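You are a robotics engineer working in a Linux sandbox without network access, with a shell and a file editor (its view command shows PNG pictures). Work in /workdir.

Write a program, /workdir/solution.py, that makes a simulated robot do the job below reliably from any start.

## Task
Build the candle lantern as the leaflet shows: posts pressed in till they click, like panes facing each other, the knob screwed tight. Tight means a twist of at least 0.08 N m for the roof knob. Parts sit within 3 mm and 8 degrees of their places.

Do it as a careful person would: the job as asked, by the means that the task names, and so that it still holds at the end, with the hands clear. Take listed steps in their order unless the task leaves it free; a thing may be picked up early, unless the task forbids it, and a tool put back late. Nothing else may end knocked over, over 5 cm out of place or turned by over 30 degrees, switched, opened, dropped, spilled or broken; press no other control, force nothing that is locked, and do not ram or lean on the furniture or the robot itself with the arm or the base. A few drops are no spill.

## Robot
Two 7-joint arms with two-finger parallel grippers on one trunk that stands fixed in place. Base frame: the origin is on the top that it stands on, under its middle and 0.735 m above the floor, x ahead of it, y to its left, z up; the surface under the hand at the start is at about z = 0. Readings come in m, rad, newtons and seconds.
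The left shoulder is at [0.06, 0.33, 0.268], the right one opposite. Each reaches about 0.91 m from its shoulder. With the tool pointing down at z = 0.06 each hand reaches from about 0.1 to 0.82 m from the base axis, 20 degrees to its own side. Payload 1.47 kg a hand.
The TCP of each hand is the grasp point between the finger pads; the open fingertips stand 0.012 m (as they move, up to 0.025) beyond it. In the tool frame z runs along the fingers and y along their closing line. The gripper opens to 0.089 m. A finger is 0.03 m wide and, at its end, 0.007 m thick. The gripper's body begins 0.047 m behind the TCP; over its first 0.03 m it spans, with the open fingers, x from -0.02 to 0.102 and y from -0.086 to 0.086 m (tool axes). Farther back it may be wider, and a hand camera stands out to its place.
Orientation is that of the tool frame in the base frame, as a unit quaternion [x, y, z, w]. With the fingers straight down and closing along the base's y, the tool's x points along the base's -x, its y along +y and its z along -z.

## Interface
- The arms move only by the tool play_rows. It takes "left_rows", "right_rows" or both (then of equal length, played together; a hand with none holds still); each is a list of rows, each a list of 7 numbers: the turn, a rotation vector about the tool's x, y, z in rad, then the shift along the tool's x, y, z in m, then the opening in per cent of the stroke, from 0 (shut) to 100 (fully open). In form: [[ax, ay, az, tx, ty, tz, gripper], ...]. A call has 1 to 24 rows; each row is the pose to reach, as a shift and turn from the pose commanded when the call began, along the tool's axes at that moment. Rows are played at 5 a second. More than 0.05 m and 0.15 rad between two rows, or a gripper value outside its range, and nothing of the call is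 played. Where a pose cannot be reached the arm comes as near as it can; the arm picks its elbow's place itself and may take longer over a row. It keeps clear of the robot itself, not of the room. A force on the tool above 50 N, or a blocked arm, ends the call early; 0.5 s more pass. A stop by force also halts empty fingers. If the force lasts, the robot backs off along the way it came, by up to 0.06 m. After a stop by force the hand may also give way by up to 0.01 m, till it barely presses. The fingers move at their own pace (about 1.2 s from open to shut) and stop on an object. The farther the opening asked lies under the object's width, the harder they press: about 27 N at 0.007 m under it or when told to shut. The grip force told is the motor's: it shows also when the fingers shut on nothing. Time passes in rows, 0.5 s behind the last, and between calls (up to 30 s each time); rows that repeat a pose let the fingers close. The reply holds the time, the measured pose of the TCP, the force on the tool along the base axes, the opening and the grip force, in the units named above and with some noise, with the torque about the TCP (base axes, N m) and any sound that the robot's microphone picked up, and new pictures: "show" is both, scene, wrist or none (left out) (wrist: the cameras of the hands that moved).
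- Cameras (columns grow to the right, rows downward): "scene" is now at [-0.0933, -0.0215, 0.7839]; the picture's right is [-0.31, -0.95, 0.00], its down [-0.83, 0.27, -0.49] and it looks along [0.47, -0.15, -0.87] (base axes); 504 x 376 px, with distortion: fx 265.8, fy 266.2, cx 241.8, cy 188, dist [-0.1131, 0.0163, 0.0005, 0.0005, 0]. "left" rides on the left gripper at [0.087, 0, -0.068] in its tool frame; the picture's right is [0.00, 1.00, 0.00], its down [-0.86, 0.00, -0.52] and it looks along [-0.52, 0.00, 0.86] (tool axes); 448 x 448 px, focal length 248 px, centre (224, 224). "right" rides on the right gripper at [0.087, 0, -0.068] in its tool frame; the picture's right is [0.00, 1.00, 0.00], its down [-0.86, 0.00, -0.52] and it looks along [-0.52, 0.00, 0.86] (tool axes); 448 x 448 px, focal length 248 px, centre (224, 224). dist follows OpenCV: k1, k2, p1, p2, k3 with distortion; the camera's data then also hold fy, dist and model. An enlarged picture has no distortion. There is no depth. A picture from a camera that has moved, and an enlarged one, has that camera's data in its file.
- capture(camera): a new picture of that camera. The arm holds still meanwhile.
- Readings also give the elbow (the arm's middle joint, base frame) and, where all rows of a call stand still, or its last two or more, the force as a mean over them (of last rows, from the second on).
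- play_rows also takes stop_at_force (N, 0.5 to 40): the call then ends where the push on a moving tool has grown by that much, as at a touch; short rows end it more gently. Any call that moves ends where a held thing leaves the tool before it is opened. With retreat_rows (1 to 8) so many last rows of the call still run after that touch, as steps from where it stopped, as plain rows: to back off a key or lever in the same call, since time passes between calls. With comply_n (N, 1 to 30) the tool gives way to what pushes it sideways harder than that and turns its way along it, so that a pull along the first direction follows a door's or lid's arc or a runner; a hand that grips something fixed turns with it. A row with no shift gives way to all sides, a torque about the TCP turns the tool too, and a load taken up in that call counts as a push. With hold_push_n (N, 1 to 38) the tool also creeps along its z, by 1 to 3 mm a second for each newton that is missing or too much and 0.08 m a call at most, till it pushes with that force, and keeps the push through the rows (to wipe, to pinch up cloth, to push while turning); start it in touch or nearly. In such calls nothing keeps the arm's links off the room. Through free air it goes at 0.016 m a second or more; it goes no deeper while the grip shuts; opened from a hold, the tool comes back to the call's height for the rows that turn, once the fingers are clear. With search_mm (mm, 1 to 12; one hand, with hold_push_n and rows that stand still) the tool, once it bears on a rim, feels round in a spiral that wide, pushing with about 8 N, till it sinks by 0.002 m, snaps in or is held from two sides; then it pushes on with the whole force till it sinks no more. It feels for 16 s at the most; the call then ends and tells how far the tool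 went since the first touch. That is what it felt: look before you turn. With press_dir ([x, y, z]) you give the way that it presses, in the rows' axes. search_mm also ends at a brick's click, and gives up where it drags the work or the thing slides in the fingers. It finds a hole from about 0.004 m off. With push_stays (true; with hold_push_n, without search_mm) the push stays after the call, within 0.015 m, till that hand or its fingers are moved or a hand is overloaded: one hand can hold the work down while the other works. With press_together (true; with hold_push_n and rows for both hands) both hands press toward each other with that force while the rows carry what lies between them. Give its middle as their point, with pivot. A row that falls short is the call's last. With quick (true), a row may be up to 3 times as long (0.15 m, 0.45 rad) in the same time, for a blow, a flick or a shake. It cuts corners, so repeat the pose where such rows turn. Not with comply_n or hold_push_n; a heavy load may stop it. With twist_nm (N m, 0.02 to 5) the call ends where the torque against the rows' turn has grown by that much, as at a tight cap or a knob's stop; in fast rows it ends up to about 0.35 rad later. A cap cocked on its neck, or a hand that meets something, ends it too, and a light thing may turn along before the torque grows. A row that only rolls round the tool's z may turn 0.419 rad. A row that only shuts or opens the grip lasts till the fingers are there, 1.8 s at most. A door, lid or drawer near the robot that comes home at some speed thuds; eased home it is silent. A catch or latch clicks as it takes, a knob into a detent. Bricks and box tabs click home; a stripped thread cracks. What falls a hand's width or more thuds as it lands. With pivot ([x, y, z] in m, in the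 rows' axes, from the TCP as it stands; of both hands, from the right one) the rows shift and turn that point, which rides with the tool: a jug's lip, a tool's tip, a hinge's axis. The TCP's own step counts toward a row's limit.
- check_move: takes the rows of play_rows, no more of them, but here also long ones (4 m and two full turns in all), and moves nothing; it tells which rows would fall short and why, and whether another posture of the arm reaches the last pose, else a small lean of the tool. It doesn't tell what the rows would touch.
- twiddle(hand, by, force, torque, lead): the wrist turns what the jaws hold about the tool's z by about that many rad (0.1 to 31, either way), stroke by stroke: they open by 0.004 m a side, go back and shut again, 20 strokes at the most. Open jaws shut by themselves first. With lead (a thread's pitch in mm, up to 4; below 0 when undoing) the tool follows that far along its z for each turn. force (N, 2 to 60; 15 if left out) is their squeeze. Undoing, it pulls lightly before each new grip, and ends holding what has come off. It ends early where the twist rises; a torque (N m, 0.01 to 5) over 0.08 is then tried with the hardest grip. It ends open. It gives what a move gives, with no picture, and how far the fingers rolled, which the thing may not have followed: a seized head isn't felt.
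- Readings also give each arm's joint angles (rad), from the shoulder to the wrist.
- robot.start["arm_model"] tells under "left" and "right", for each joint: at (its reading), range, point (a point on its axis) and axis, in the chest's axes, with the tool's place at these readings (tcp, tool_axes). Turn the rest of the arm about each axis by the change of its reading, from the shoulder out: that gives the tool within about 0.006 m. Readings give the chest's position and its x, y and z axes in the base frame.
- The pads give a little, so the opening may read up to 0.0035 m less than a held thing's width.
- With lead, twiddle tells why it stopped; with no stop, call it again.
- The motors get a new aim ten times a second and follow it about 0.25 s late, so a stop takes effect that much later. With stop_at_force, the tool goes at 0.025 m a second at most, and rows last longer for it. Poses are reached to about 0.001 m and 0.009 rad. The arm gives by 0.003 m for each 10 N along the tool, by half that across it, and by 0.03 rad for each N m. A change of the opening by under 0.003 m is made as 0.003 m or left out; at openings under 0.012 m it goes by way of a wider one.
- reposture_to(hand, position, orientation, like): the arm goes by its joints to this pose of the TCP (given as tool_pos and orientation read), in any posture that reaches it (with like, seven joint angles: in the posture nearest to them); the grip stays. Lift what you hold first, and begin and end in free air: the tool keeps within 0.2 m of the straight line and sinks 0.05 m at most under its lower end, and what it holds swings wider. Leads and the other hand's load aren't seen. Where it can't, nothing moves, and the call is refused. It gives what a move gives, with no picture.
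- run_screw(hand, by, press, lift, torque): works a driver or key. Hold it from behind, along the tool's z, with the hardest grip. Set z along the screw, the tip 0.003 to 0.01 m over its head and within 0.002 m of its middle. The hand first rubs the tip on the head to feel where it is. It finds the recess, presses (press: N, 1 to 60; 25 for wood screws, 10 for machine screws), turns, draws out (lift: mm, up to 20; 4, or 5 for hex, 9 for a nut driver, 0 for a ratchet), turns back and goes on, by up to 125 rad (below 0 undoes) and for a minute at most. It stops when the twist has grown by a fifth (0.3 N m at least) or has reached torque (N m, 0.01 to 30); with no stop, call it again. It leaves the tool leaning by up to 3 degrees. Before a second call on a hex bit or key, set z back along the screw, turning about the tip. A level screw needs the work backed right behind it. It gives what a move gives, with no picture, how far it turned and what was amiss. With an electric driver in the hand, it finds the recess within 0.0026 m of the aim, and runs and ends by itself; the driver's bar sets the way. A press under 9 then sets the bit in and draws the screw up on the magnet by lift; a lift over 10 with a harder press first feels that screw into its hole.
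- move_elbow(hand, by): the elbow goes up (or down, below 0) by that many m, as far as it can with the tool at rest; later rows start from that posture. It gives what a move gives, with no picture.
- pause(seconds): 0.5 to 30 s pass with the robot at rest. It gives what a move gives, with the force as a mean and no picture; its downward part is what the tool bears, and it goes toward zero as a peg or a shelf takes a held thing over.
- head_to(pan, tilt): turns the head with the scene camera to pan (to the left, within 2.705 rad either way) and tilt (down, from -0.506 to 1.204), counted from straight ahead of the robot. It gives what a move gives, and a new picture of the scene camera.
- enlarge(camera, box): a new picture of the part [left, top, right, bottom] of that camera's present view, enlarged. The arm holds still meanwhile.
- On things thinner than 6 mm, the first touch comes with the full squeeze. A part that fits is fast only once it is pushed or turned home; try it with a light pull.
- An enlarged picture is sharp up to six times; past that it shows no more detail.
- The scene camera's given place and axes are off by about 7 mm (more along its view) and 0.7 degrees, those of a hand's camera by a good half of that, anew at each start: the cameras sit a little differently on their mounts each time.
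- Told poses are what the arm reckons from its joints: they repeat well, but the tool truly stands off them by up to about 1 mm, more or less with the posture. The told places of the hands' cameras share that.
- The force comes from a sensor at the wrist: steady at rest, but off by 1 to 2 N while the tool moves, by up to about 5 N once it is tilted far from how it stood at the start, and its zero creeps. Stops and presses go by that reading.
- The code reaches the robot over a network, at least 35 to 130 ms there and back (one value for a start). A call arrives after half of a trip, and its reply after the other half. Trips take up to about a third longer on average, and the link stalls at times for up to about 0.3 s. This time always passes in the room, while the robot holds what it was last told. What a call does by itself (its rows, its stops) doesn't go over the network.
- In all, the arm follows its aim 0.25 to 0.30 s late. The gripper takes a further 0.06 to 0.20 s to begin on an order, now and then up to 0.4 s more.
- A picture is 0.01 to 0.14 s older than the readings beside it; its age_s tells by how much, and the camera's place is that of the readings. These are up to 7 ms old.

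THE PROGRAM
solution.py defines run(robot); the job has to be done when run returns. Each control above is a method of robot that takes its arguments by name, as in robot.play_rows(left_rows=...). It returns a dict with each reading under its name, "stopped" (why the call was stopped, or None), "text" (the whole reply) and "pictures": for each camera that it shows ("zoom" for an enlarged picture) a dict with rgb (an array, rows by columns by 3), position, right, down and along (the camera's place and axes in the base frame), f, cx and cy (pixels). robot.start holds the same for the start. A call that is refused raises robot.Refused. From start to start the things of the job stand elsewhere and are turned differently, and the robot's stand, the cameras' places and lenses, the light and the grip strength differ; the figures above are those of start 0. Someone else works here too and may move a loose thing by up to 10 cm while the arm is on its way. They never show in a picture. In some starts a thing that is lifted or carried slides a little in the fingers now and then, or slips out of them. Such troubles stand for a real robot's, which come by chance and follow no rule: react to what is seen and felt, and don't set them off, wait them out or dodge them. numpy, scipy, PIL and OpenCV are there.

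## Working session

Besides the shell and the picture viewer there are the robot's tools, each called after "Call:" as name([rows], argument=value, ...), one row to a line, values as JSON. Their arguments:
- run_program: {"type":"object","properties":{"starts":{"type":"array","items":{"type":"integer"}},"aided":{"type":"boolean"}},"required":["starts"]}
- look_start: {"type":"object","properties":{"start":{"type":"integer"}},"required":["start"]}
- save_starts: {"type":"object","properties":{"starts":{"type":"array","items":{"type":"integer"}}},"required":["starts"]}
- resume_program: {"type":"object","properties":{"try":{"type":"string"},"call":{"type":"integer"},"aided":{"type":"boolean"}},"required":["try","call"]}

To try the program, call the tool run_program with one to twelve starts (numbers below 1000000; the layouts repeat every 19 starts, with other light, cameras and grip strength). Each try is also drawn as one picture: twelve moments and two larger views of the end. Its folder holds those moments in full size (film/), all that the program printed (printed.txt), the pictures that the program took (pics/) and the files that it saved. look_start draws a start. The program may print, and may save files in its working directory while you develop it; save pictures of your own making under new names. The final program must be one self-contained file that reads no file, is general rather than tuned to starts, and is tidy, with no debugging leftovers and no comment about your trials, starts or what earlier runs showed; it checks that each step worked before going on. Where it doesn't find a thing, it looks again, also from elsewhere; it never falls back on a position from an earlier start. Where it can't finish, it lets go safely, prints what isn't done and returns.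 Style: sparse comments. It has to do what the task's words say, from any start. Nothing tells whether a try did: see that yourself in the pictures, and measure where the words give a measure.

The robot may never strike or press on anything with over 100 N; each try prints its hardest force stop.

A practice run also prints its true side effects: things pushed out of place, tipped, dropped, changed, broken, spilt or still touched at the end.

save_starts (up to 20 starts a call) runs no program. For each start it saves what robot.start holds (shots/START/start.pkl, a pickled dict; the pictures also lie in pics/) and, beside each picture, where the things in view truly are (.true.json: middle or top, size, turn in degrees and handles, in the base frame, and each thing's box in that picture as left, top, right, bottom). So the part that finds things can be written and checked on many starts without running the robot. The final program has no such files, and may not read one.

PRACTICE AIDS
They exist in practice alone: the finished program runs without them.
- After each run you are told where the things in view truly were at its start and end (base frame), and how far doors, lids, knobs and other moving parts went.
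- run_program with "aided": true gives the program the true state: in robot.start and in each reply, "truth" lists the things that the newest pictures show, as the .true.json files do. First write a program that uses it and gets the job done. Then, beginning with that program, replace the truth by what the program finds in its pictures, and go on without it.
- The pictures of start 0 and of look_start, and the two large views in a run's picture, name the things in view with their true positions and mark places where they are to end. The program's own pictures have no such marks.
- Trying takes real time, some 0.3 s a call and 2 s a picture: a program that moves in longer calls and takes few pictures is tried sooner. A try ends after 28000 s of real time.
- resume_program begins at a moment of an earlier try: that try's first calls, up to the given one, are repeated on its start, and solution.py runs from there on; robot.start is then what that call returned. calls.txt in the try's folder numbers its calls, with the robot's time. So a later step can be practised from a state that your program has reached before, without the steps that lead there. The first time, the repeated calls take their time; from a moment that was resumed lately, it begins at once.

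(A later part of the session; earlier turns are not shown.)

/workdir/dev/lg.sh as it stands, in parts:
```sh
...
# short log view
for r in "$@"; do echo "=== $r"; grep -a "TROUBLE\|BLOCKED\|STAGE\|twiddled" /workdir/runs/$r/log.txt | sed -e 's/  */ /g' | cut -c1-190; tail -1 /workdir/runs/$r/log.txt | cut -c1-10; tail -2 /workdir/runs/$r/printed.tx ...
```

```bash
cd /workdir && cat src/g_scene.py src/h_plans.py
```

```text
# ---------------------------------------------------------------- the scene

class Scene:
    """What is known of the things on the table."""

    def __init__(self, hands):
        self.table = Thing("table", TABLE, pose())
        self.board, self.leaflet, self.base = Thing("board", BOARD), Thing("leaflet", LEAFLET), Thing("base", BASE)
        self.candle = Part("candle", CANDLE, CANDLE_KIND, self.base)
        self.posts = [Part("post", POST, POST_KIND, self.base) for _ in POST_SEATS]
        self.panes = [Part(name, shape, PANE_KIND, self.base)
                      for name, shape in (("orange pane", ORANGE_PANE), ("white pane", WHITE_PANE)) for _ in range(2)]
        self.roof = Part("roof", ROOF, ROOF_KIND, self.base)
        self.knob = Part("knob", KNOB, KNOB_KIND, self.roof)
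        self.parts = [self.candle, *self.posts, *self.panes, self.roof, self.knob]
        self.fixtures = [Thing("mast", MAST, pose())]
        self.fixtures += [Thing("arm", ARM_FOOT, pose(hand.chain.shoulder * [1, 1, 0])) for hand in hands]

    def obstacles(self, *without):
        things = [self.table, self.board, self.leaflet, self.base, *self.parts, *self.fixtures]
        return [thing for thing in things if thing.pose is not None and thing not in without]

    def sights(self, *without):
        """The shapes that can hide something in a picture, with their poses."""
        return [(thing.shape, thing.pose) for thing in self.obstacles(self.table, self.board, *without)
                if not thing.lost]

    def note_holders(self):
        """Adds the cleats, the rack and the stands, which are where the parts in them stand."""
        holders = [(CLEATS, self.base.pose, yaw_of(self.base.pose))]
        holders += [(RACK, post.pose, yaw_of(self.board.pose)) for post in self.posts if not post.lost]
        holders += [(STAND, pane.pose, yaw_of(pane.pose)) for pane in self.panes if not pane.lost]
        for shape, place, yaw in holders:
            if tilt_of(place) < 10 * DEG:
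                self.fixtures.append(Thing("holder", shape, flat([*place[:2, 3], BOARD_TOP * MM], yaw)))

    def move_host(self, host, place):
        host.pose = place
        for part in self.parts:
            if part.host is host and part.seat is not None:
                self.move_host(part, place @ part.seat)

    def free_seats(self, part):
        """The poses in its host's frame that are open to the part."""
        seats = part.kind.seats
        for other in self.parts:
            if other.kind is part.kind and other.seat is not None:
                seats = [seat for seat in seats if norm((seat - other.seat)[:3, 3]) > MM]
                if part in self.panes:
                    alike = other.shape is part.shape
                    seats = [seat for seat in seats if (norm((seat + other.seat)[:2, 3]) < MM) == alike]
        return np.array([seat @ spin(z=angle) for seat in seats for angle in circuit(part.kind.turns)])

    def seat_poses(self, part):
        return [] if part.host.lost else list(part.host.pose @ self.free_seats(part)[::part.kind.turns])

    def seat_under(self, part, begun=False):
        """The free seat that the part is in (or has at least begun to enter), or None."""
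        seats = self.free_seats(part)
        here = inverse(part.host.pose) @ part.pose
        point = np.zeros(3) if begun else part.shape.middle
        off = carry(here, point) - carry(seats, point)
        off[:, 2] -= np.clip(off[:, 2], 0, begun * (part.kind.entry - 3 * MM))
        turned = norm(step_to(seats, here)[:, 3:]) if part.kind.turns < 24 else np.full(len(seats), tilt_of(here))
        k = np.argmin(norm(off) + 0.02 * turned)
        debug('   seat', part.name, begun, 'off %s turned %.1f' % (np.round(off[k] / MM, 1), turned[k] / DEG))
        return seats[k] if norm(off[k]) < 2.5 * MM and turned[k] < (10 if begun else 6) * DEG else None

    def free_spots(self, part):
        """Clear places on the board, near the part."""
        half = BOARD.points.max(0) - part.shape.radius - 0.015
        spots = carry(self.board.pose, [(x, y, BOARD_TOP * MM) for x in np.linspace(-half[0], half[0], 24)
                                        for y in np.linspace(-half[1], half[1], 9)])
        room = np.min([thing.shape.distance(carry(inverse(thing.pose), spots + 5 * MM * UP))
                       for thing in self.obstacles(part, self.table, self.board)], axis=0) - part.shape.radius
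        merit = np.where(room > 0.015, np.minimum(room, 0.07) - 0.1 * norm(spots - self.base.middle), -np.inf)
        chosen = []
        while len(chosen) < 4 and np.isfinite(merit.max()):
            chosen.append(spots[merit.argmax()])
            merit[norm(spots - chosen[-1]) < 0.1] = -np.inf
        return chosen

    def ground(self, points):
        if self.board.lost:
            return np.zeros(points.shape[:-1])
        over = np.abs(carry(inverse(self.board.pose), points)[..., :2]) < BOARD.points.max(0)[:2]
        return BOARD_TOP * MM * over.all(-1)

    def settled(self, thing, poses, slack=0.0):
        """The poses lifted or lowered till they are no more than `slack` above the board or the table."""
        points = carry(poses, thing.shape.skin)
        room = (points[..., 2] - (0 if thing in (self.board, self.leaflet) else self.ground(points))).min(-1)
        return raised(poses, np.clip(room, 0, slack) - room)

    def guesses(self, thing, evidence, area, slack):
        """A few unlike poses within the area that the colours suggest."""
        shape = thing.shape
        stride = np.clip(np.ptp(shape.points[:, 0]) / 6, 5 * MM, 30 * MM)
        spots = np.array([(x, y, z) for x in np.arange(*area[:, 0], stride) for y in np.arange(*area[:, 1], stride)
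                          for z in np.arange(0, slack + MM, 0.02)])
        poses = []
        for rest in shape.rests:
            origin = -carry(rest, shape.middle) * [1, 1, 0] - UP * carry(rest, shape.points)[:, 2].min()
            tried = raised(shifted(rest, spots + origin), self.ground(spots))
            poses += list(tried[np.argsort(-evidence.rate(tried, 13)[0])[:60]])
        poses = np.array(poses)
        gains, middles = evidence.rate(poses)[0], carry(poses, shape.middle)
        chosen, least = [], max(0, gains.max() / 2)
        while len(chosen) < 4 and gains.max() > least:
            k = gains.argmax()
            chosen.append(poses[k])
            alike = poses[:, :3, 2] @ poses[k, :3, 2] > 0.6
            gains[alike & (norm(middles - middles[k]) < 0.7 * shape.radius)] = 0
        return chosen

    def credit(self, thing, T, views):
        """Below 1 for a pose that is mostly hidden; 0 for one inside another thing."""
        shape, others = thing.shape, self.sights(thing)
        inner = carry(T, shape.middle + 0.6 * (shape.skin - shape.middle))
        if any((other.distance(carry(inverse(place), inner)) < -MM).mean() > 0.4 for other, place in others
               if other not in (CLEATS, RACK, STAND, LEAFLET)):
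            return 0
        seen, whole = (sum(len(visible_edges(view, shape, T, view.camera, hiding)) for view in views)
                       for hiding in (others, ()))
        return min(1, 2 * seen / max(whole, 1))

    def find(self, thing, views, area=WORK_AREA, slack=0.0, hints=(), least_support=0.15):
        """Looks for the thing in the views; returns whether it is there."""
        shape, others = thing.shape, self.sights(thing)
        evidence = Evidence(views, shape, others)
        loose = thing in self.parts
        reach = np.clip(shape.radius / 5, 4 * MM, 20 * MM)
        spreads = [(reach, reach, 0, 0, 0, 0.2)] + [(reach, reach, 3 * MM, 0.2, 0.2, 0.2)] * loose
        doubt = [max(2, shape.radius / MM / 12)] * 2 + [2 * loose, 4 * loose, 4 * loose, 4]
        guesses = [evidence.improve(T, spread, lambda poses: self.settled(thing, poses, slack))
                   for T in self.guesses(thing, evidence, area, slack) for spread in spreads]
        best, most = None, 0
        for T in [*hints, *guesses]:
            T, support = refine(views, shape, T, doubt, others)
            support *= self.credit(thing, T, views)
            gain, seen = np.ravel(evidence.rate(T[None]))
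            merit = support ** 2 * (gain + 0.2 * shape.radius ** 2)
            debug('     find', thing.name, show(T), 'gain %.0f ratio %.2f support %.2f' % (gain * 1e6, gain / (seen + 1e-9), support), level=2)
            if gain >= 0.05 * seen and support > least_support and merit > most:
                best, most = T, merit
                debug_support = debug(None) or support
        if best is not None:
            if thing in self.panes and tilt_of(best) > 20 * DEG and hangs_down(views, best):
                best = best @ pose(PANE_TOP * MM * UP) @ spin(y=np.pi)
            thing.pose, thing.lost = self.settled(thing, best, np.inf), False
            debug('   found', thing.name, show(thing.pose), 'support %.2f' % debug_support, versus(thing))
        sketch('find_' + thing.name, views, [(shape, best)], others)
        return best is not None


# ---------------------------------------------------------------- plans

LEAST_ROOM = 0.4 * MM
LIFT = 25 * MM
HOVER = 15 * MM
RELEASE = 12 * MM
CHANGE_OF_HANDS = 1.0
FIT, SET_DOWN, HAND_OVER = "fit", "set down", "hand over"


class Way(NamedTuple):
    """Grasps and places to choose among."""
    aim: str
    hands: list
    family: Grasps
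    host: Thing
    places: list        # in the host's frame
    entry: float = 0    # how far over its place the part may first touch


class Plan(NamedTuple):
    cost: float
    aim: str
    hand: Hand
    grasp: np.ndarray   # the tool in the part's frame
    width: float
    squeeze: float
    opening: float
    run_up: float
    host: Thing
    place: np.ndarray
    entry: float


def run_up(part, grasp, width):
    """How far behind the grasp the fingertips are clear of the part."""
    nearest = carry(inverse(grasp), part.shape.points)[..., 2].min(-1)
    return np.clip(tip_reach(width) - nearest + 0.02, 0.045, 0.09)


def effort(hand, stops, widths, things):
    """What it costs to have the hand at all of the stops (stop, option, 4, 4); inf where it can't be."""
    joints, strain = zip(*[hand.chain.solve(tools) for tools in stops])
    cost = np.mean(strain, axis=0) + 0.08 * norm(joints[0] - hand.reading("joint angles"))
    for tools, angles in zip(stops, joints):
        able = np.flatnonzero(np.isfinite(cost))
        if len(able):
            room = room_for_arm(hand, tools[able], angles[able], widths, things)
            cost[able] += np.where(room > LEAST_ROOM, np.square(np.maximum(0, 1.5 - room / 0.01)), np.inf)
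    return cost


def best_plan(scene, hand, part, way, margin):
    family, places, things = way.family, np.array(way.places), scene.obstacles(part)
    opening = min(family.width + 2 * margin, STROKE - 6 * MM)
    back = run_up(part, family.tools, family.width)
    picks = part.pose @ family.tools
    stops = np.array([picks, backed(picks, back / 2), backed(picks, back), raised(picks, LIFT)])
    downward, costs = picks[:, 2, 2] < -0.2, np.full(len(picks), np.inf)
    if downward.any():
        costs[downward] = family.costs[downward] + effort(hand, stops[:, downward], [family.width, opening], things)
    g, p = (index.ravel() for index in np.meshgrid(np.argsort(costs)[:40], np.arange(len(places))))
    g, p = g[np.isfinite(costs[g])], p[np.isfinite(costs[g])]
    if len(g) == 0:
        return None
    drops = way.host.pose @ places[p] @ family.tools[g]
    joints, strain = hand.chain.solve(drops)
    rough = costs[g] + strain + 0.08 * norm(joints - hand.chain.solve(picks)[0][g])
    if part in scene.posts:
        rough -= 0.5 * norm(drops[:, :2, 3] - hand.chain.shoulder[:2])
    if way.aim == HAND_OVER:
        rough[drops[:, 2, 2] > 0] = np.inf
    order = np.argsort(rough)[:np.isfinite(rough).sum()][:480]
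    for first in range(0, len(order), 60):
        k = order[first:first + 60]
        stops = [drops[k], backed(drops[k], back[g[k]]), raised(drops[k], way.entry + HOVER)]
        total = rough[k] + effort(hand, stops, [family.width, min(opening, family.width + RELEASE)], things)
        if np.isfinite(total.min()):
            best = k[total.argmin()]
            return Plan(total.min() + CHANGE_OF_HANDS * hand.parked, way.aim, hand, family.tools[g[best]], family.width,
                        family.squeeze, opening, back[g[best]], way.host, places[p[best]], way.entry)
    return None


def first_plan(scene, part, ways):
    for way, margin in ((way, margin) for way in ways if len(way.places) for margin in (10 * MM, 4 * MM)):
        plans = [best_plan(scene, hand, part, way, margin) for hand in way.hands]
        debug('   plans', way.aim, margin, [plan and round(float(plan.cost), 2) for plan in plans], level=2)
        if any(plans):
            return min(filter(None, plans), key=lambda plan: plan.cost)
    return None


def ways_onward(scene, hands, part, seats):
    """Ways to fit the part, then ways to get it upright."""
    kind = part.kind
    yield Way(FIT, hands, kind.upright, part.host, seats, kind.entry)
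    if part in scene.panes:
        for hand in sorted(hands, key=lambda hand: norm(part.middle - hand.chain.shoulder)):
            offered = pose((0.42, hand.outward * 0.04, 0.25)) @ spin(x=hand.outward * np.pi / 4)
            yield Way(HAND_OVER, [hand], kind.fallen, scene.table, [offered, offered @ spin(z=np.pi)])
    elif part not in scene.posts:
        spots = [flat(spot, angle) for spot in scene.free_spots(part) for angle in circuit(8)]
        yield Way(SET_DOWN, hands, kind.fallen, scene.table, spots)
    if kind.fastening:
        yield Way(SET_DOWN, hands, kind.fallen, part.host, seats, kind.entry)


def choose_plan(scene, hands, part, seats):
    """A way onward for the part; failing that, a way to a clear place from which there will be one."""
    plan = first_plan(scene, part, ways_onward(scene, hands, part, seats))
    if plan:
        return plan
    here, attitude = part.pose, shifted(part.pose, -part.middle)
    places = [scene.settled(part, flat(spot, a) @ attitude) for spot in scene.free_spots(part) for a in circuit(6)]
    families = (part.kind.upright, part.kind.fallen, *part.kind.spare)
    for _ in range(10):
        plan = first_plan(scene, part, [Way(SET_DOWN, hands, family, scene.table, places) for family in families])
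        if plan is None:
            break
        part.pose = plan.place
        onward = first_plan(scene, part, ways_onward(scene, hands, part, seats))
        part.pose = here
        if onward:
            return plan
        places = [place for place in places if not np.allclose(place, plan.place)]
    raise Trouble(f"no hand can get at the {part.name}")


def vantage(scene, hand, part, distance, earlier):
    """The cost and the tool pose of a good view of the part, unlike the earlier ones."""
    ways = np.array([np.cos(tilt) * UP + np.sin(tilt) * compass(a) for tilt in (0.3, 0.55, 0.8) for a in circuit(10)])
    places, normals, _, _ = part.shape.surface(60)
    places, normals = carry(part.pose, places), normals @ part.pose[:3, :3].T
    shown = []
    for way in ways:
        eye = part.middle + distance * way
        hidden = np.any([blocked(carry(inverse(place), eye), carry(inverse(place), places), shape.bulk, -MM)
                         for shape, place in scene.sights(part)], axis=0)
        shown.append(np.maximum(0, normals @ way)[~hidden].sum())
    costs = 2.5 * (1 - np.array(shown) / max(*shown, 1e-9))
    for view in earlier:
        costs += 12 * np.maximum(0, ways @ unit(view.camera[:3, 3] - part.middle) - 0.65)
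    way, ahead, reach = (grid.ravel() for grid in np.meshgrid(range(len(ways)), circuit(8), (1, 1.3)))
    tools = hand.aimed(part.middle + (distance * reach)[:, None] * ways[way], part.middle, compass(ahead).T)
    joints, strain = hand.chain.solve(tools)
    costs = costs[way] + strain + 2 * (reach - 1) + 0.25 * norm(joints - hand.reading("joint angles")) * (not hand.parked)
    costs += tilt_of(tools @ spin(y=np.pi)) ** 2 + CHANGE_OF_HANDS * hand.parked
    order = np.argsort(costs)[:np.isfinite(costs).sum()]
    for first in range(0, len(order), 30):
        k = order[first:first + 30]
        clear = k[room_for_arm(hand, tools[k], joints[k], [STROKE], scene.obstacles()) > 0.025]
        if len(clear):
            return costs[clear[0]], tools[clear[0]]
    return np.inf, None
```

```bash
cd /workdir && cat src/i_job.py dev/layer.py
```

```text
# ---------------------------------------------------------------- the job

SIDE_STIFFNESS, PUSH_STIFFNESS, TURN_GIVE = 6700, 2200, 0.03
FEELING, TIGHTENING, THREAD_PITCH = 6.5, 0.12, 1 * MM
UNSEEN = Thing("things not yet seen", Shape([block((100, 900), (-380, 380), (0, 135))]), pose())


class Builder:
    def __init__(self, robot):
        self.hands = [Hand(robot, side) for side in ("left", "right")]
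        self.scene = Scene(self.hands)
        self.unseen = [UNSEEN]

    # -------- moving

    def go(self, hand, tool):
        for other in self.hands:
            if other is not hand and not other.holding:
                self.park(other)
        hand.parked = False
        travel(hand, tool, self.scene.obstacles(hand.holding) + self.unseen)

    def park(self, hand):
        if not hand.parked:
            side = hand.outward
            travel(hand, pose((0.38, side * 0.53, 0.34)) @ spin(z=side * 1.7) @ spin(y=np.pi),
                   self.scene.obstacles(hand.holding) + self.unseen)
            hand.parked = True

    def picture_from(self, hand, tool, points=None, margin=12 * MM):
        hand.opening = STROKE
        self.go(hand, tool)
        hand.rest()
        return hand.look(points, margin)

    # -------- looking

    def overview(self, height):
        views = []
        for hand in sorted(self.hands, key=lambda hand: hand.parked):
            side = hand.outward
            own = [self.picture_from(hand, hand.aimed((x, side * y, height), (tx, side * ty, 0), compass(side * a)))
                   for x, y, tx, ty, a in ((0.27, 0.18, 0.3, 0.03, 0.8), (0.5, 0.2, 0.62, 0.03, 0.8),
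                                           (0.4, -0.05, 0.46, 0.12, 0.6))]
            hand.cast[:] = colour_cast(own)
            views += own
        return views

    def survey(self):
        """Finds the things and corrects both cameras' mounts by the base."""
        scene = self.scene
        for hand in self.hands:
            hand.line(raised(hand.tool, 0.36 - hand.tool[2, 3]), 0.04)
        large, views = [scene.board, scene.leaflet, scene.roof, scene.base], []
        for height in (0.45, 0.5, 0.42):
            views += self.overview(height)
            if all([scene.find(thing, views) for thing in large]):
                break
        if scene.board.lost or scene.base.lost:
            raise Trouble("the base on its board was not found")
        for hand in sorted(self.hands, key=lambda hand: hand.parked):
            self.calibrate(hand)
        for thing in [*large[:3], *scene.posts, *scene.panes, scene.candle, scene.knob]:
            scene.find(thing, views, hints=[] if thing.lost else [thing.pose])
        scene.note_holders()
        self.unseen = []

    def calibrate(self, hand):
        base, views = self.scene.base, []
        for extra in (0, 0.6):
            for angle, tilt in ((0.1, 0.55), (1.6, 0.3), (3.1, 0.2), (4.4, 0.55), (3.0, 0.6)):
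                ahead = compass(hand.outward * (angle + extra))
                eye = base.middle + (0.285 + extra / 20) * (np.cos(tilt) * UP - np.sin(tilt) * ahead)
                try:
                    views.append(self.picture_from(hand, hand.aimed(eye, base.middle, ahead), base.points))
                except Trouble as trouble:
                    print(f"One view left out: {trouble}.")
            if len(views) >= 4:
                hand.mount[:] = np.eye(4)
                place, support = calibrate(views, hand.mount, base.pose, self.scene.sights(base))
                debug('calibrated', hand.side, show(place), show(hand.mount), round(support, 2))
                if support > 0.42:
                    base.pose = place
                    return
        if len(views) < 4 or support < 0.3:
            raise Trouble(f"the {hand.side} camera does not show the base clearly")

    def inspect(self, part, distance, count, zoom):
        views = []
        for _ in range(count):
            options = [(*vantage(self.scene, hand, part, distance, views), hand) for hand in self.hands]
            cost, tool, hand = min(options, key=lambda option: option[0])
            if tool is None:
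                raise Trouble(f"there is no view of the {part.name}")
            views.append(self.picture_from(hand, tool, part.points if zoom else None, 20 * MM))
        return views

    def search(self):
        """Looks over the whole table again for the parts that are not yet fitted."""
        scene = self.scene
        loose = [part for part in scene.parts if part.seat is None]
        for part in loose:
            if part.lost and part.pose is not None:
                part.pose = scene.settled(part, part.pose)
        views = self.overview(0.4)
        for part in loose:
            part.lost = part.lost or not scene.find(part, views, part.around(0.02), hints=[part.pose])
        for part in loose:
            if part.lost and not scene.find(part, views, slack=0.025, hints=scene.seat_poses(part)):
                scene.find(part, views, scene.base.around(0.07), slack=0.17)

    def locate(self, part):
        """Sets the part's pose by close views, searching ever more widely if it is not where it was."""
        scene = self.scene

        def seats():
            return [T for T in scene.seat_poses(part) if norm((T - part.pose)[:2, 3]) < 0.04]

        def close_by():
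            views = self.inspect(part, 0.16 + part.shape.radius, 2, zoom=True)
            return scene.find(part, views, part.around(0.025), 0.025, [part.pose, *seats()], least_support=0.3)

        def near_by():
            return scene.find(part, self.inspect(part, 0.3, 3, zoom=False), part.around(0.2), 0.025, seats())

        if part.lost or not (close_by() or near_by() and close_by()):
            part.lost = True
            self.search()
            part.lost = part.lost or not close_by()
        if part.lost:
            raise Trouble(f"the {part.name} was not found")

    def confirm(self, hand, part, doubt):
        """Checks by one picture that the part is where it is thought to be, and takes its pose from that."""
        view, others = hand.look(part.points), self.scene.sights(part)
        place, support = refine([view], part.shape, part.pose, doubt, others)
        moved = norm(carry(place, part.shape.points) - part.points).max()
        debug('   confirm', part.name, 'moved %.1f support %.2f' % (moved / MM, support), show(place))
        sketch('confirm_' + part.name, [view], [(part.shape, place)], others)
        if support < 0.25 or moved > 6 * MM:
            raise Trouble(f"the {part.name} is not where it was")
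        part.pose = place

    def sight_in(self, hand, part, plan):
        """Measures, in the same pictures, how the part sits in the hand and where its seat is."""
        scene, host, guide = self.scene, plan.host, part.kind.guide
        tool, target = hand.tool, host.pose @ plan.place
        part.pose = tool @ hand.held
        rim = carry(raised(target, plan.entry), part.shape.points[part.shape.points[:, 2] < MM])
        views = [hand.look(np.r_[part.points, rim], 25 * MM)]
        if part in scene.posts + scene.panes:
            near = carry(part.pose, part.shape.points[part.shape.points[:, 2] < MM])
            k = norm(near - views[0].camera[:3, 3]).argmin()
            views.append(hand.look(np.array([near[k], rim[k]]), 20 * MM))
        pads, down = carry(inverse(hand.held), (0, 0, 0.012)), -tool[2, :3]

        def held(x):
            return shifted(nudged(hand.held, x[:6], pads), (x[6] + 2 * MM) * down)

        sigma = np.r_[np.array([0.7, 0.3, 0.5]) * MM, np.array([0.4, 0.7, 0.4]) * DEG, 5 * MM]
        fits = [fit_edges(views, part.shape, lambda x, view: (tool @ held(x), view.camera), sigma * scale, starts=80)
                for scale in (1, np.array([4, 2, 4, 3, 8, 3, 1.5]))]
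        step, support = fits[fits[1][1] > fits[0][1] + (0.12 if plan.aim == FIT else 0)]
        debug('   in hand', part.name, np.round((step + 2 * MM * np.eye(7)[6]) / ([MM] * 3 + [DEG] * 3 + [MM]), 2), 'support %.2f %.2f' % (fits[0][1], fits[1][1]))
        if support > 0.2:
            hand.held = held(step)
            part.pose = tool @ hand.held
        if host is not scene.table:
            others = scene.sights(host, *(scene.posts if guide is FRAME else []))
            place, support = refine(views, guide, host.pose, (1.2, 1.2, 0.4, 0, 0, 0.7), others)
            debug('   guide', np.round(step_to(host.pose, place) / ([MM] * 3 + [DEG] * 3), 2), 'support %.2f' % support, show(place))
            if support > 0.2:
                scene.move_host(host, place)
        sketch('hand_' + part.name, views, [(part.shape, part.pose), (guide, host.pose)], [])

    # -------- handling

    def take(self, part, plan):
        hand = plan.hand
        hand.opening = plan.opening
        self.go(hand, backed(part.pose @ plan.grasp, plan.run_up))
        hand.rest()
        self.confirm(hand, part, (1.5, 1.5, 0.5, 0.5, 0.5, 1))
        tool = part.pose @ plan.grasp
        hand.settle(backed(tool, plan.run_up), MM)
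        if hand.line(backed(tool, 8 * MM), 5 * MM, stop_at_force=6) or hand.line(tool, 2 * MM, stop_at_force=6):
            if norm(step_to(hand.tool, tool)[:3]) > 3 * MM:
                hand.line(backed(tool, plan.run_up))
                raise Trouble(f"the fingers met something on their way to the {part.name}")
        if part in self.scene.panes and plan.width > PANE_HALF * MM:
            growth = tip_reach(plan.width) - tip_reach(plan.opening)
            if hand.line(backed(tool, -growth - 5 * MM), MM, stop_at_force=3):
                hand.line(backed(hand.tool, growth - MM))
        debug('   at grasp', np.round(step_to(hand.tool, tool) / ([MM] * 3 + [DEG] * 3), 2), hand.load)
        hand.free = hand.load
        hand.grip(max(0, plan.width - plan.squeeze))
        debug('   gripped', hand.width, hand.reading('grasp_force'), hand.load)
        if not max(plan.width - 3.5 * MM, hand.opening + 1.2 * MM) < hand.width < plan.width + 2.5 * MM:
            hand.grip(plan.opening)
            hand.line(backed(tool, plan.run_up))
            raise Trouble(f"the {part.name} was not between the fingers")
        hand.holding, hand.sounds = part, ""
        hand.held = shifted(inverse(plan.grasp), (inverse(hand.tool) @ tool)[:3, 3] * [1, 0, 1])
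        hand.way_back = plan._replace(aim=SET_DOWN, host=self.scene.table, place=part.pose, entry=0.02)

    def hand_over(self, plan, seats):
        """Holds the part up for the other hand to take; returns the plan by which that hand fits it."""
        scene, giver, part = self.scene, plan.hand, plan.hand.holding
        self.lift_clear(giver)
        self.go(giver, plan.place @ inverse(giver.held))
        giver.rest()
        self.sight_in(giver, part, plan)
        scene.fixtures.append(Thing("hand", gripper(giver.width), giver.tool))
        try:
            takers = [hand for hand in self.hands if hand is not giver]
            plan = first_plan(scene, part, [next(ways_onward(scene, takers, part, seats))])
            if plan is None:
                raise Trouble(f"the other hand cannot take the {part.name} over")
            self.take(part, plan)
        finally:
            scene.fixtures.pop()
        plan.hand.way_back, giver.holding = plan, None
        self.let_go(giver)
        self.park(giver)
        return plan

    def lift_clear(self, hand):
        part = hand.holding
        heights = LIFT * np.arange(1, 6)
        room = room_for(part.shape, raised(hand.tool @ hand.held, heights), self.scene.obstacles(part))
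        hand.line(raised(hand.tool, heights[np.argmax(room > 8 * MM)]), 0.01)

    def lower(self, hand, place, entry, sunk):
        """Feels what the hand holds down into its place; returns whether it got there.

        Side loads are given way to. Where it sits on a rim, it is lifted and set a little away from that rim.
        """
        goal = place @ inverse(hand.held)
        hand.line(raised(goal, entry + HOVER))
        hand.line(raised(goal, entry + 9 * MM))
        hand.free = hand.load
        hand.line(raised(goal, entry + 4 * MM))
        last, stuck, hops = np.inf, 0, 0
        for _ in range(90):
            here, push = hand.tool @ hand.held, hand.push
            height = here[2, 3] - place[2, 3]
            debug('     feel', np.round(step_to(place, here) / ([MM] * 3 + [DEG] * 3), 2), push, level=2)
            if height < sunk and push[2] > 3.5 or height < -9 * MM:
                debug('   lowered', np.round(step_to(place, here) / ([MM] * 3 + [DEG] * 3), 2), push, hand.sounds)
                return True
            stuck, last = stuck + 1 if push[2] > 3.5 and last - height < 0.4 * MM else 0, height
            centre = carry(inverse(hand.tool), here[:3, 3] + UP * np.clip(entry - height, 0, entry) / 2)
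            arm = hand.tool[:3, :3] @ centre
            side, twist = push[:3] * [1, 1, 0], push[3:] - np.cross(arm, push[:3])
            if stuck < 2:
                give = 1 / SIDE_STIFFNESS + TURN_GIVE * arm[2] ** 2
                step = 0.8 * np.r_[give * side * (norm(side) > 0.6), TURN_GIVE * twist * (norm(twist) > 0.07)]
                sliding = push[2] < 1.5 and sunk + 8 * MM < height < entry - 8 * MM
                step[2] = -8 * MM if sliding else (push[2] - FEELING) / PUSH_STIFFNESS
                hand.play(between(hand.tool, nudged(hand.tool, step, centre), 4 * MM))
                continue
            away = np.cross(twist, UP) / push[2]
            away = away if norm(away) > 0.014 else side if norm(side) > 0.6 else compass(2.4 * hops)
            debug('   BLOCKED %.1f' % (height / MM), push, away)
            hops, stuck = hops + 1, 0
            if hops > 7:
                break
            hand.play([raised(hand.tool, push[2] / PUSH_STIFFNESS + 2 * MM)])
            hand.line(shifted(goal, (here - place)[:3, 3] + 0.8 * MM * unit(away) + 1.5 * MM * UP))
        hand.line(raised(hand.tool, entry + HOVER - height), 0.01)
        return False

    def bring(self, plan):
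        """Carries what the hand holds to the plan's place and lowers it in."""
        hand, part, taken = plan.hand, plan.hand.holding, plan.hand.held
        sunk = 9 * MM if plan.host is self.scene.table else part.kind.sunk
        self.lift_clear(hand)
        for _ in range(3):
            above = raised(plan.host.pose @ plan.place, plan.entry + HOVER) @ inverse(hand.held)
            if part is self.scene.roof:
                above = raised(above, 0.02) @ pose((-0.075, 0, 0))
            self.go(hand, above)
            hand.rest()
            hand.held = taken
            self.sight_in(hand, part, plan)
            if self.lower(hand, plan.host.pose @ plan.place, plan.entry, sunk):
                return
        raise Trouble(f"the {part.name} does not go in")

    def press(self, hand):
        """Pushes straight down in short steps, taking out any side load, till the click."""
        upright = hand.tool
        for _ in range(24):
            push = hand.push
            debug('     press', push.round(2), np.round(step_to(upright, hand.tool) / ([MM] * 3 + [DEG] * 3), 2), level=2)
            if "snap" in hand.sounds or "click" in hand.sounds:
                debug('   snapped', push.round(1), hand.sounds)
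                return
            if push[2] > 41:
                break
            step = step_to(hand.tool, upright) + np.r_[push[:3] / SIDE_STIFFNESS, push[3:] * TURN_GIVE]
            step[2] = -min(2.2 * MM, (43 - push[2]) / PUSH_STIFFNESS)
            hand.play([nudged(hand.tool, step)])
        self.let_go(hand)
        raise Trouble("the post did not click")

    def screw(self, hand, place):
        """Turns the knob down in bouts, setting the jaws back on its head after each, till it is tight twice over."""
        knob, hand.holding = hand.holding, None
        knob.pose = hand.tool @ hand.held
        height, tight = knob.pose[2, 3] - place[2, 3], 0
        head = carry(place, UP * inverse(hand.held)[2, 3])
        for _ in range(9):
            hand.call("twiddle", hand=hand.side, by=10, force=15, torque=TIGHTENING, lead=THREAD_PITCH / MM)
            debug('   twiddled', hand.tool[:3, 3] - head, [l for l in hand.reply['text'].splitlines() if l.startswith(('fingers', 'strokes', 'stopped', 'heard'))])
            hand.opening = max(hand.width, (2 * KNOB_RADIUS + 8) * MM)
            tight = tight + 1 if "rose to the torque" in hand.reply["text"] else 0
            if tight == 2:
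                return
            height = max(0, height - hand.reply.get("fingers rolled", 0) / (2 * np.pi) * THREAD_PITCH)
            hand.settle(flat(head + height * UP, yaw_of(hand.tool @ spin(y=np.pi))) @ spin(y=np.pi), 0.7 * MM)
        self.let_go(hand)
        raise Trouble(f"the {knob.name} did not come tight")

    def let_go(self, hand):
        """Takes the load off the tool, opens it and draws it back."""
        if hand.holding:
            for _ in range(5):
                push = hand.push
                if push[2] < 2.5 and norm(push[:2]) < 2.5:
                    break
                rise = 0.8 * min(push[2] - 1, 12) / PUSH_STIFFNESS
                hand.play([nudged(hand.tool, np.r_[push[:2] / SIDE_STIFFNESS, rise, push[3:] * TURN_GIVE])])
                debug('     ease', hand.push.round(2), level=2)
            hand.holding.pose, hand.holding = hand.tool @ hand.held, None
        plan = hand.way_back
        hand.grip(min(plan.opening, plan.width + RELEASE))
        hand.line(backed(hand.tool, plan.run_up), 0.012)

    def put_back(self):
        for hand in self.hands:
            if hand.holding:
                self.bring(hand.way_back)
                self.let_go(hand)

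    def attempt(self, part):
        """Finds the part and takes it one step nearer to its seat; notes the seat if it is then seen in it."""
        scene, kind = self.scene, part.kind
        self.put_back()
        self.locate(part)
        part.seat = scene.seat_under(part) if part.fastened else None
        if part.seat is not None:
            return
        begun = scene.seat_under(part, begun=True) if kind.fastening else None
        seats = scene.free_seats(part) if begun is None else [begun]
        plan = choose_plan(scene, self.hands, part, seats)
        debug('  plan', part.name, plan.hand.side, 'cost %.2f' % plan.cost, 'final' if plan.aim == FIT else 'STAGE', show(plan.grasp), '->', plan.host.name, show(plan.place))
        part.fastened = not kind.fastening
        self.take(part, plan)
        if plan.aim == HAND_OVER:
            plan = self.hand_over(plan, seats)
        if begun is None or plan.aim != FIT:
            self.bring(plan)
        hand, place = plan.hand, plan.host.pose @ plan.place
        if plan.aim == FIT and kind.fastening == "press":
            self.press(hand)
        if plan.aim == FIT and kind.fastening == "screw":
            self.screw(hand, place)
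        part.fastened |= plan.aim == FIT
        self.let_go(hand)
        part.pose = place
        if plan.aim == FIT:
            self.confirm(hand, part, (1, 1, 1, 0.7, 0.7, 0.7))
            part.seat = scene.seat_under(part)

    def build(self):
        self.survey()
        for part in self.scene.parts:
            debug('PART', part.name)
            troubles = 0
            for _ in range(12):
                try:
                    self.attempt(part)
                except Trouble as trouble:
                    print(f"Trying again: {trouble}.")
                    debug('TROUBLE', trouble)
                    troubles += 1
                    part.lost |= troubles % 3 == 0
                if part.seat is not None:
                    part.pose = part.host.pose @ part.seat
                    break
            else:
                raise Trouble(f"the {part.name} could not be fitted")

    def withdraw(self):
        """Parks both hands; what could not be put back is lowered till it touches."""
        for hand in self.hands:
            if hand.holding:
                hand.line(raised(hand.tool, -hand.tool[2, 3]), 5 * MM, stop_at_force=4)
                self.let_go(hand)
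            self.park(hand)


def run(robot):
    builder = Builder(robot)
    watch(builder)
    for stage in (builder.build, builder.put_back, builder.withdraw):
        try:
            stage()
        except Trouble as trouble:
            print(f"Stopped: {trouble}.")
    missing = [part.name for part in builder.scene.parts if part.seat is None]
    print(f"Not done: {', '.join(missing)}." if missing else "The lantern is built.")


# ---- DEV LAYER
import pickle as _pickle, time as _time
np.set_printoptions(precision=3, suppress=True, linewidth=200)
_B = {}
def watch(builder): _B['b'] = builder; _B['n'] = 0; _B['log'] = open('log.txt', 'w'); _B['t0'] = _time.time(); _B['hook'](builder) if 'hook' in _B else None
def _now(): return max(float(h.reply['time']) for h in _B['b'].hands) if 'b' in _B else 0
def show(T): return 'p %s rv %s' % (np.round(T[:3, 3] * 1000, 1), np.round(np.degrees(rotvec(T[:3, :3])), 1))
def debug(*a, level=1):
    if a[0] is None: return
    if 'log' in _B: print('%4d %4d' % (_now(), _time.time() - _B['t0']), *a, file=_B['log'], flush=True)
    elif level <= _B.get('level', 1): print(*a)
_NAMES = {'candle': 'red candle', 'orange pane': 'orange lantern pane', 'white pane': 'white lantern pane', 'roof': 'lantern roof', 'post': 'lantern post', 'knob': 'roof knob', 'base': 'lantern base'}
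def versus(thing):
    if 'b' not in _B: return ''
    r = max((h.reply for h in _B['b'].hands), key=lambda r: r['time']); T = r.get('truth') or []
    T = T['things'] if isinstance(T, dict) else T
    c = [t for t in T if t['name'] == _NAMES.get(thing.name)]
    if not c: return ''
    t = min(c, key=lambda t: norm(np.array(t['centre']) - thing.middle))
    return 'TRUE off %s tilt %s' % (np.round((thing.middle - t['centre']) * 1000, 1), t['tilt'])
def sketch(tag, views, items, others):
    if 'b' not in _B or len(views) > 3: return
    ims = []
    for v in views:
        im = (255 * (v.rgb / 255.) ** 0.7).astype(np.uint8).copy()
        for (shape, T), col in zip(items, ((0, 255, 255), (255, 0, 255))):
            if T is None: continue
            for u in v.project(carry(T, shape.at[visible_edges(v, shape, T, v.camera, list(others) + [i for i in items if i[0] is not shape and i[1] is not None])])):
                cv2.circle(im, tuple(np.round(u * 8).astype(int)), 6, col, -1, cv2.LINE_AA, 3)
        ims.append(im)
    _B['n'] += 1; name = 'k%03d_%s' % (_B['n'], tag.replace(' ', '_'))
    cv2.imwrite(name + '.jpg', np.hstack(ims)[..., ::-1])
    sc = _B['b'].scene
    _pickle.dump(dict(views=[dict(rgb=v.rgb, told=v.told, mount=v.mount.copy(), cast=v.cast.copy(), f=v.f, centre=v.centre, tool=v.covers[0][1], width=[h.width for h in _B['b'].hands if h.mount is v.mount][0]) for v in views],
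                      poses=[T for _, T in items], scene=[(t.pose, t.lost, getattr(t, 'seat', None)) for t in [sc.board, sc.leaflet, sc.base, *sc.parts]],
                      hands=[{k: x for k, x in h.reply.items() if k != 'pictures'} for h in _B['b'].hands]), open(name + '.pkl', 'wb'))
    debug('      sketch', name)
```

```bash
cd /workdir && for s in 32 30 22 31 29; do echo "=== $s"; grep -a -E "TROUBLE|BLOCKED|STAGE|twiddled|snapped" runs/016_start$s/log.txt | sed -e 's/  */ /g' | cut -c1-230; done
```

```text
=== 32
 240 451 snapped [-4. -2.5 16.1 0.1 -0.3 0. ] heard: snap
 294 539 snapped [-3.2 -1.6 13.7 -0.1 -0.6 -0.1] heard: snap
 351 626 snapped [-2.3 -1.5 15.4 0. -0.1 0. ] heard: snap
 387 675 TROUBLE the post slipped out
 482 799 snapped [-1.7 2.3 18. 0.1 -0.2 0. ] heard: snap
 815 1288 plan knob right cost 6.29 STAGE p [-4.3 15.9 36. ] rv [ 84.9 110.6 -35.9] -> table p [474.3 97.9 9. ] rv [ 0. 0. 45.]
 935 1391 twiddled [0. 0. 0.004] ['fingers rolled: 10.001', 'strokes: 5']
 977 1435 twiddled [-0.002 -0. 0.003] ['fingers rolled: 10.001', 'strokes: 5']
1018 1479 twiddled [-0.001 -0. 0. ] ['fingers rolled: 10.001', 'strokes: 4']
1065 1526 twiddled [-0.001 -0.001 -0.001] ['fingers rolled: 7.435', 'strokes: 5', 'stopped: the twist at the wrist rose to the torque asked for']
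1078 1541 twiddled [-0.001 0.001 0. ] ['fingers rolled: 0.035', 'strokes: 2', 'stopped: the twist at the wrist rose to the torque asked for']
=== 30
 246 441 snapped [ 0.4 1.2 11.2 0. -0. -0. ] heard: snap
 302 532 snapped [-8.1 5. 21.2 -0.2 -1. 0.1] heard: snap
 357 618 snapped [-2.4 0.9 12.1 -0. -0.5 0. ] heard: snap
 411 698 snapped [-2.3 1.6 11. -0. 0.1 0. ] heard: snap
 589 952 TROUBLE the white pane slipped out
 662 1024 TROUBLE the white pane slipped out
 913 1331 plan knob right cost 5.33 STAGE p [ 5.9 21.9 23.9] rv [ 88.3 67.7 -74.4] -> roof p [ 0. 0. 42.] rv [ 0. 0. 45.]
1094 1463 twiddled [-0. -0. 0.005] ['fingers rolled: 10.001', 'strokes: 5']
1136 1502 twiddled [-0.001 0. 0.002] ['fingers rolled: 10.001', 'strokes: 4']
1177 1540 twiddled [-0.001 -0. 0.002] ['fingers rolled: 10.001', 'strokes: 4']
1227 1596 twiddled [ 0. 0.002 -0. ] ['fingers rolled: 7.54', 'strokes: 5', 'stopped: the twist at the wrist rose to the torque asked for']
1241 1616 twiddled [ 0. 0. -0.] ['fingers rolled: 0.017', 'strokes: 2', 'stopped: the twist at the wrist rose to the torque asked for']
=== 22
 248 446 snapped [-0.9 -1.5 13. 0. -0.2 -0.2] heard: snap
 304 538 snapped [-3.7 -1.3 9.2 -0.1 -0.2 0. ] heard: snap
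 349 607 snapped [-3.1 -3. 12.6 -0.2 0.2 -0. ] heard: snap
 402 685 snapped [-5.2 -3. 13.7 -0. 0.1 0. ] heard: snap
 582 960 TROUBLE the white pane slipped out
 873 1345 twiddled [ 0.002 -0. 0.007] ['fingers rolled: 10.001', 'strokes: 5']
 915 1387 twiddled [0.001 0.001 0.004] ['fingers rolled: 10.001', 'strokes: 4']
 959 1430 twiddled [-0.001 0. 0.001] ['fingers rolled: 10.001', 'strokes: 4']
1009 1477 twiddled [ 0. -0.001 -0.001] ['fingers rolled: 7.505', 'strokes: 5', 'stopped: the twist at the wrist rose to the torque asked for']
1023 1491 twiddled [0. 0. 0.] ['fingers rolled: 0.017', 'strokes: 2', 'stopped: the twist at the wrist rose to the torque asked for']
=== 31
 201 389 TROUBLE the post slipped out
 263 466 plan post right cost 3.95 STAGE p [ 0. 26. 97.2] rv [ 80.5 80.5 -61.2] -> base p [ 42. -42. 8.] rv [ 0. 0. 180.]
 332 566 snapped [-0.9 -0.3 17.2 -0. 0. 0. ] heard: snap
 386 650 snapped [-4. -3.6 11.6 0.1 0.1 -0. ] heard: snap
 436 729 snapped [-0.3 0.4 16.8 -0.1 -0. -0. ] heard: snap
 489 815 snapped [-3.1 -3.9 22.3 0.4 -0.2 0. ] heard: snap
 887 1367 twiddled [-0.001 0.003 0.008] ['fingers rolled: 10.001', 'strokes: 5']
 930 1409 twiddled [-0.001 0.001 0.003] ['fingers rolled: 10.001', 'strokes: 5']
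 970 1449 twiddled [0. 0. 0.001] ['fingers rolled: 10.001', 'strokes: 4']
1019 1496 twiddled [ 0. 0.001 -0.001] ['fingers rolled: 7.575', 'strokes: 5', 'stopped: the twist at the wrist rose to the torque asked for']
1032 1510 twiddled [-0. 0. 0.] ['fingers rolled: 0.035', 'strokes: 2', 'stopped: the twist at the wrist rose to the torque asked for']
=== 29
 151 312 plan candle right cost 4.30 STAGE p [ 1.9 -7.1 33.9] rv [-133.6 102.5 20.2] -> table p [329.5 -48.4 9. ] rv [ 0. 0. 90.]
 282 483 snapped [-0.7 -1.4 9.7 -0.1 0. -0.1] heard: snap
 337 567 snapped [-3.6 -2.5 13.9 0.2 -0.1 0.2] heard: snap
 388 647 snapped [-2.4 -3.1 12.7 0.1 -0.6 -0. ] heard: snap
 440 726 snapped [-5.5 -1.4 15.8 0.1 -0.3 -0. ] heard: snap
 746 1181 TROUBLE the roof is not where it was
 867 1313 twiddled [0.001 0. 0.005] ['fingers rolled: 10.001', 'strokes: 5']
 910 1356 twiddled [-0. -0.001 0.002] ['fingers rolled: 10.001', 'strokes: 4']
 951 1396 twiddled [ 0. -0.001 0.001] ['fingers rolled: 10.001', 'strokes: 4']
 998 1443 twiddled [-0. -0. -0.001] ['fingers rolled: 7.54', 'strokes: 5', 'stopped: the twist at the wrist rose to the torque asked for']
1012 1456 twiddled [ 0. -0. -0.] ['fingers rolled: 0.035', 'strokes: 2', 'stopped: the twist at the wrist rose to the torque asked for']
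```

```bash
cd /workdir && grep -a -n "PART roof" -A40 runs/016_start29/log.txt | grep -v "  find \|feel" | cut -c1-200; ls runs/016_start29 | head -100 | tr '\n' ' '
```

```text
471: 728 1163 PART roof
475- 741 1176    found roof p [199.8 -80.3   9.7] rv [-0.4 -0.3  0.3] support 0.51 TRUE off [-0.3 -0.1  0.7] tilt 0
476- 741 1176       sketch k040_find_roof
477- 741 1176    seat roof False off [-261.6  -46.4 -119.2] turned 0.5
478- 741 1176    plans fit 0.01 [1.36, 0.52]
479- 741 1176   plan roof right cost 0.52 final p [ 0.  0. 53.] rv [155.9  90.   -0. ] -> base p [  0.   0. 120.] rv [0. 0. 0.]
480- 746 1181    confirm roof moved 1.1 support 0.09 p [199.9 -79.4   9.6] rv [-0.1 -0.4  0.2]
481- 746 1181       sketch k041_confirm_roof
482- 746 1181 TROUBLE the roof is not where it was
486- 756 1192    found roof p [ 240.4 -108.8    9.3] rv [ 0.2  0.1 89. ] support 0.59 TRUE off [0.5 0.2 0.3] tilt 0
487- 756 1192       sketch k042_find_roof
488- 756 1192    seat roof False off [-221.   -75.5 -119.6] turned 1.6
489- 756 1192    plans fit 0.01 [1.34, 0.51]
490- 756 1192   plan roof right cost 0.51 final p [-0. -0. 53.] rv [-23.5 178.5   0. ] -> base p [  0.   0. 120.] rv [ 0.  0. 90.]
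491- 760 1196    confirm roof moved 0.8 support 0.66 p [ 240.7 -109.4    9. ] rv [ 0.   0.1 89. ]
492- 760 1196       sketch k043_confirm_roof
493- 764 1200    at grasp [-0.02  0.14  0.34  0.06  0.02  0.03] [ 0.5  -0.1  -0.4   0.02  0.07 -0.01]
494- 766 1203    gripped 0.0276 16.5 [ 0.6  -0.3  -0.3   0.03  0.   -0.08]
495- 773 1214    in hand roof [-0.22 -0.39 -0.02  0.12  0.05  0.02  0.27] support 0.62 0.63
496- 773 1214    guide [ 0.47  0.44 -0.07  0.    0.    0.02] support 0.46 p [461.3 -30.8   8.8] rv [-0.   0.   0.6]
497- 773 1214       sketch k044_hand_roof
504- 781 1224    lowered [-0.41  0.12 -0.15 -0.27 -0.08  0.09] [-0.8   0.5   4.5   0.01 -0.02 -0.03] 
505- 782 1225      ease [-0.6  -0.5   3.5   0.02  0.02 -0.01]
506- 782 1227      ease [-0.3  -0.3   1.9  -0.04  0.1   0.01]
507- 785 1230    confirm roof moved 0.8 support 0.68 p [460.6 -31.  128.8] rv [-0.   0.  90.7]
508- 785 1230       sketch k045_confirm_roof
509- 785 1230    seat roof False off [-0.7 -0.2 -0. ] turned 0.1
510- 785 1230 PART knob
calls.txt film film.png k001_find_candle.jpg k001_find_candle.pkl k002_confirm_candle.jpg k002_confirm_candle.pkl k003_hand_candle.jpg k003_hand_candle.pkl k004_find_candle.jpg k004_find_candle.pkl k005_confirm_candle.jpg k005_confirm_candle.pkl k006_hand_candle.jpg k006_hand_candle.pkl k007_confirm_candle.jpg k007_confirm_candle.pkl k008_find_post.jpg k008_find_post.pkl k009_confirm_post.jpg k009_confirm_post.pkl k010_hand_post.jpg k010_hand_post.pkl k011_confirm_post.jpg k011_confirm_post.pkl k012_find_post.jpg k012_find_post.pkl k013_confirm_post.jpg k013_confirm_post.pkl k014_hand_post.jpg k014_hand_post.pkl k015_confirm_post.jpg k015_confirm_post.pkl k016_find_post.jpg k016_find_post.pkl k017_confirm_post.jpg k017_confirm_post.pkl k018_hand_post.jpg k018_hand_post.pkl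 k019_confirm_post.jpg k019_confirm_post.pkl k020_find_post.jpg k020_find_post.pkl k021_confirm_post.jpg k021_confirm_post.pkl k022_hand_post.jpg k022_hand_post.pkl k023_confirm_post.jpg k023_confirm_post.pkl k024_find_orange_pane.jpg k024_find_orange_pane.pkl k025_confirm_orange_pane.jpg k025_confirm_orange_pane.pkl k026_hand_orange_pane.jpg k026_hand_orange_pane.pkl k027_confirm_orange_pane.jpg k027_confirm_orange_pane.pkl k028_find_orange_pane.jpg k028_find_orange_pane.pkl k029_confirm_orange_pane.jpg k029_confirm_orange_pane.pkl k030_hand_orange_pane.jpg k030_hand_orange_pane.pkl k031_confirm_orange_pane.jpg k031_confirm_orange_pane.pkl k032_find_white_pane.jpg k032_find_white_pane.pkl k033_confirm_white_pane.jpg k033_confirm_white_pane.pkl k034_hand_white_pane.jpg k034_hand_white_pane.pkl k035_confirm_white_pane.jpg k035_confirm_white_pane.pkl k036_find_white_pane.jpg k036_find_white_pane.pkl k037_confirm_white_pane.jpg k037_confirm_white_pane.pkl k038_hand_white_pane.jpg k038_hand_white_pane.pkl k039_confirm_white_pane.jpg k039_confirm_white_pane.pkl k040_find_roof.jpg k040_find_roof.pkl k041_confirm_roof.jpg k041_confirm_roof.pkl k042_find_roof.jpg k042_find_roof.pkl k043_confirm_roof.jpg k043_confirm_roof.pkl k044_hand_roof.jpg k044_hand_roof.pkl k045_confirm_roof.jpg k045_confirm_roof.pkl k046_find_knob.jpg k046_find_knob.pkl k047_confirm_knob.jpg k047_confirm_knob.pkl k048_hand_knob.jpg k048_hand_knob.pkl k049_confirm_knob.jpg 
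```

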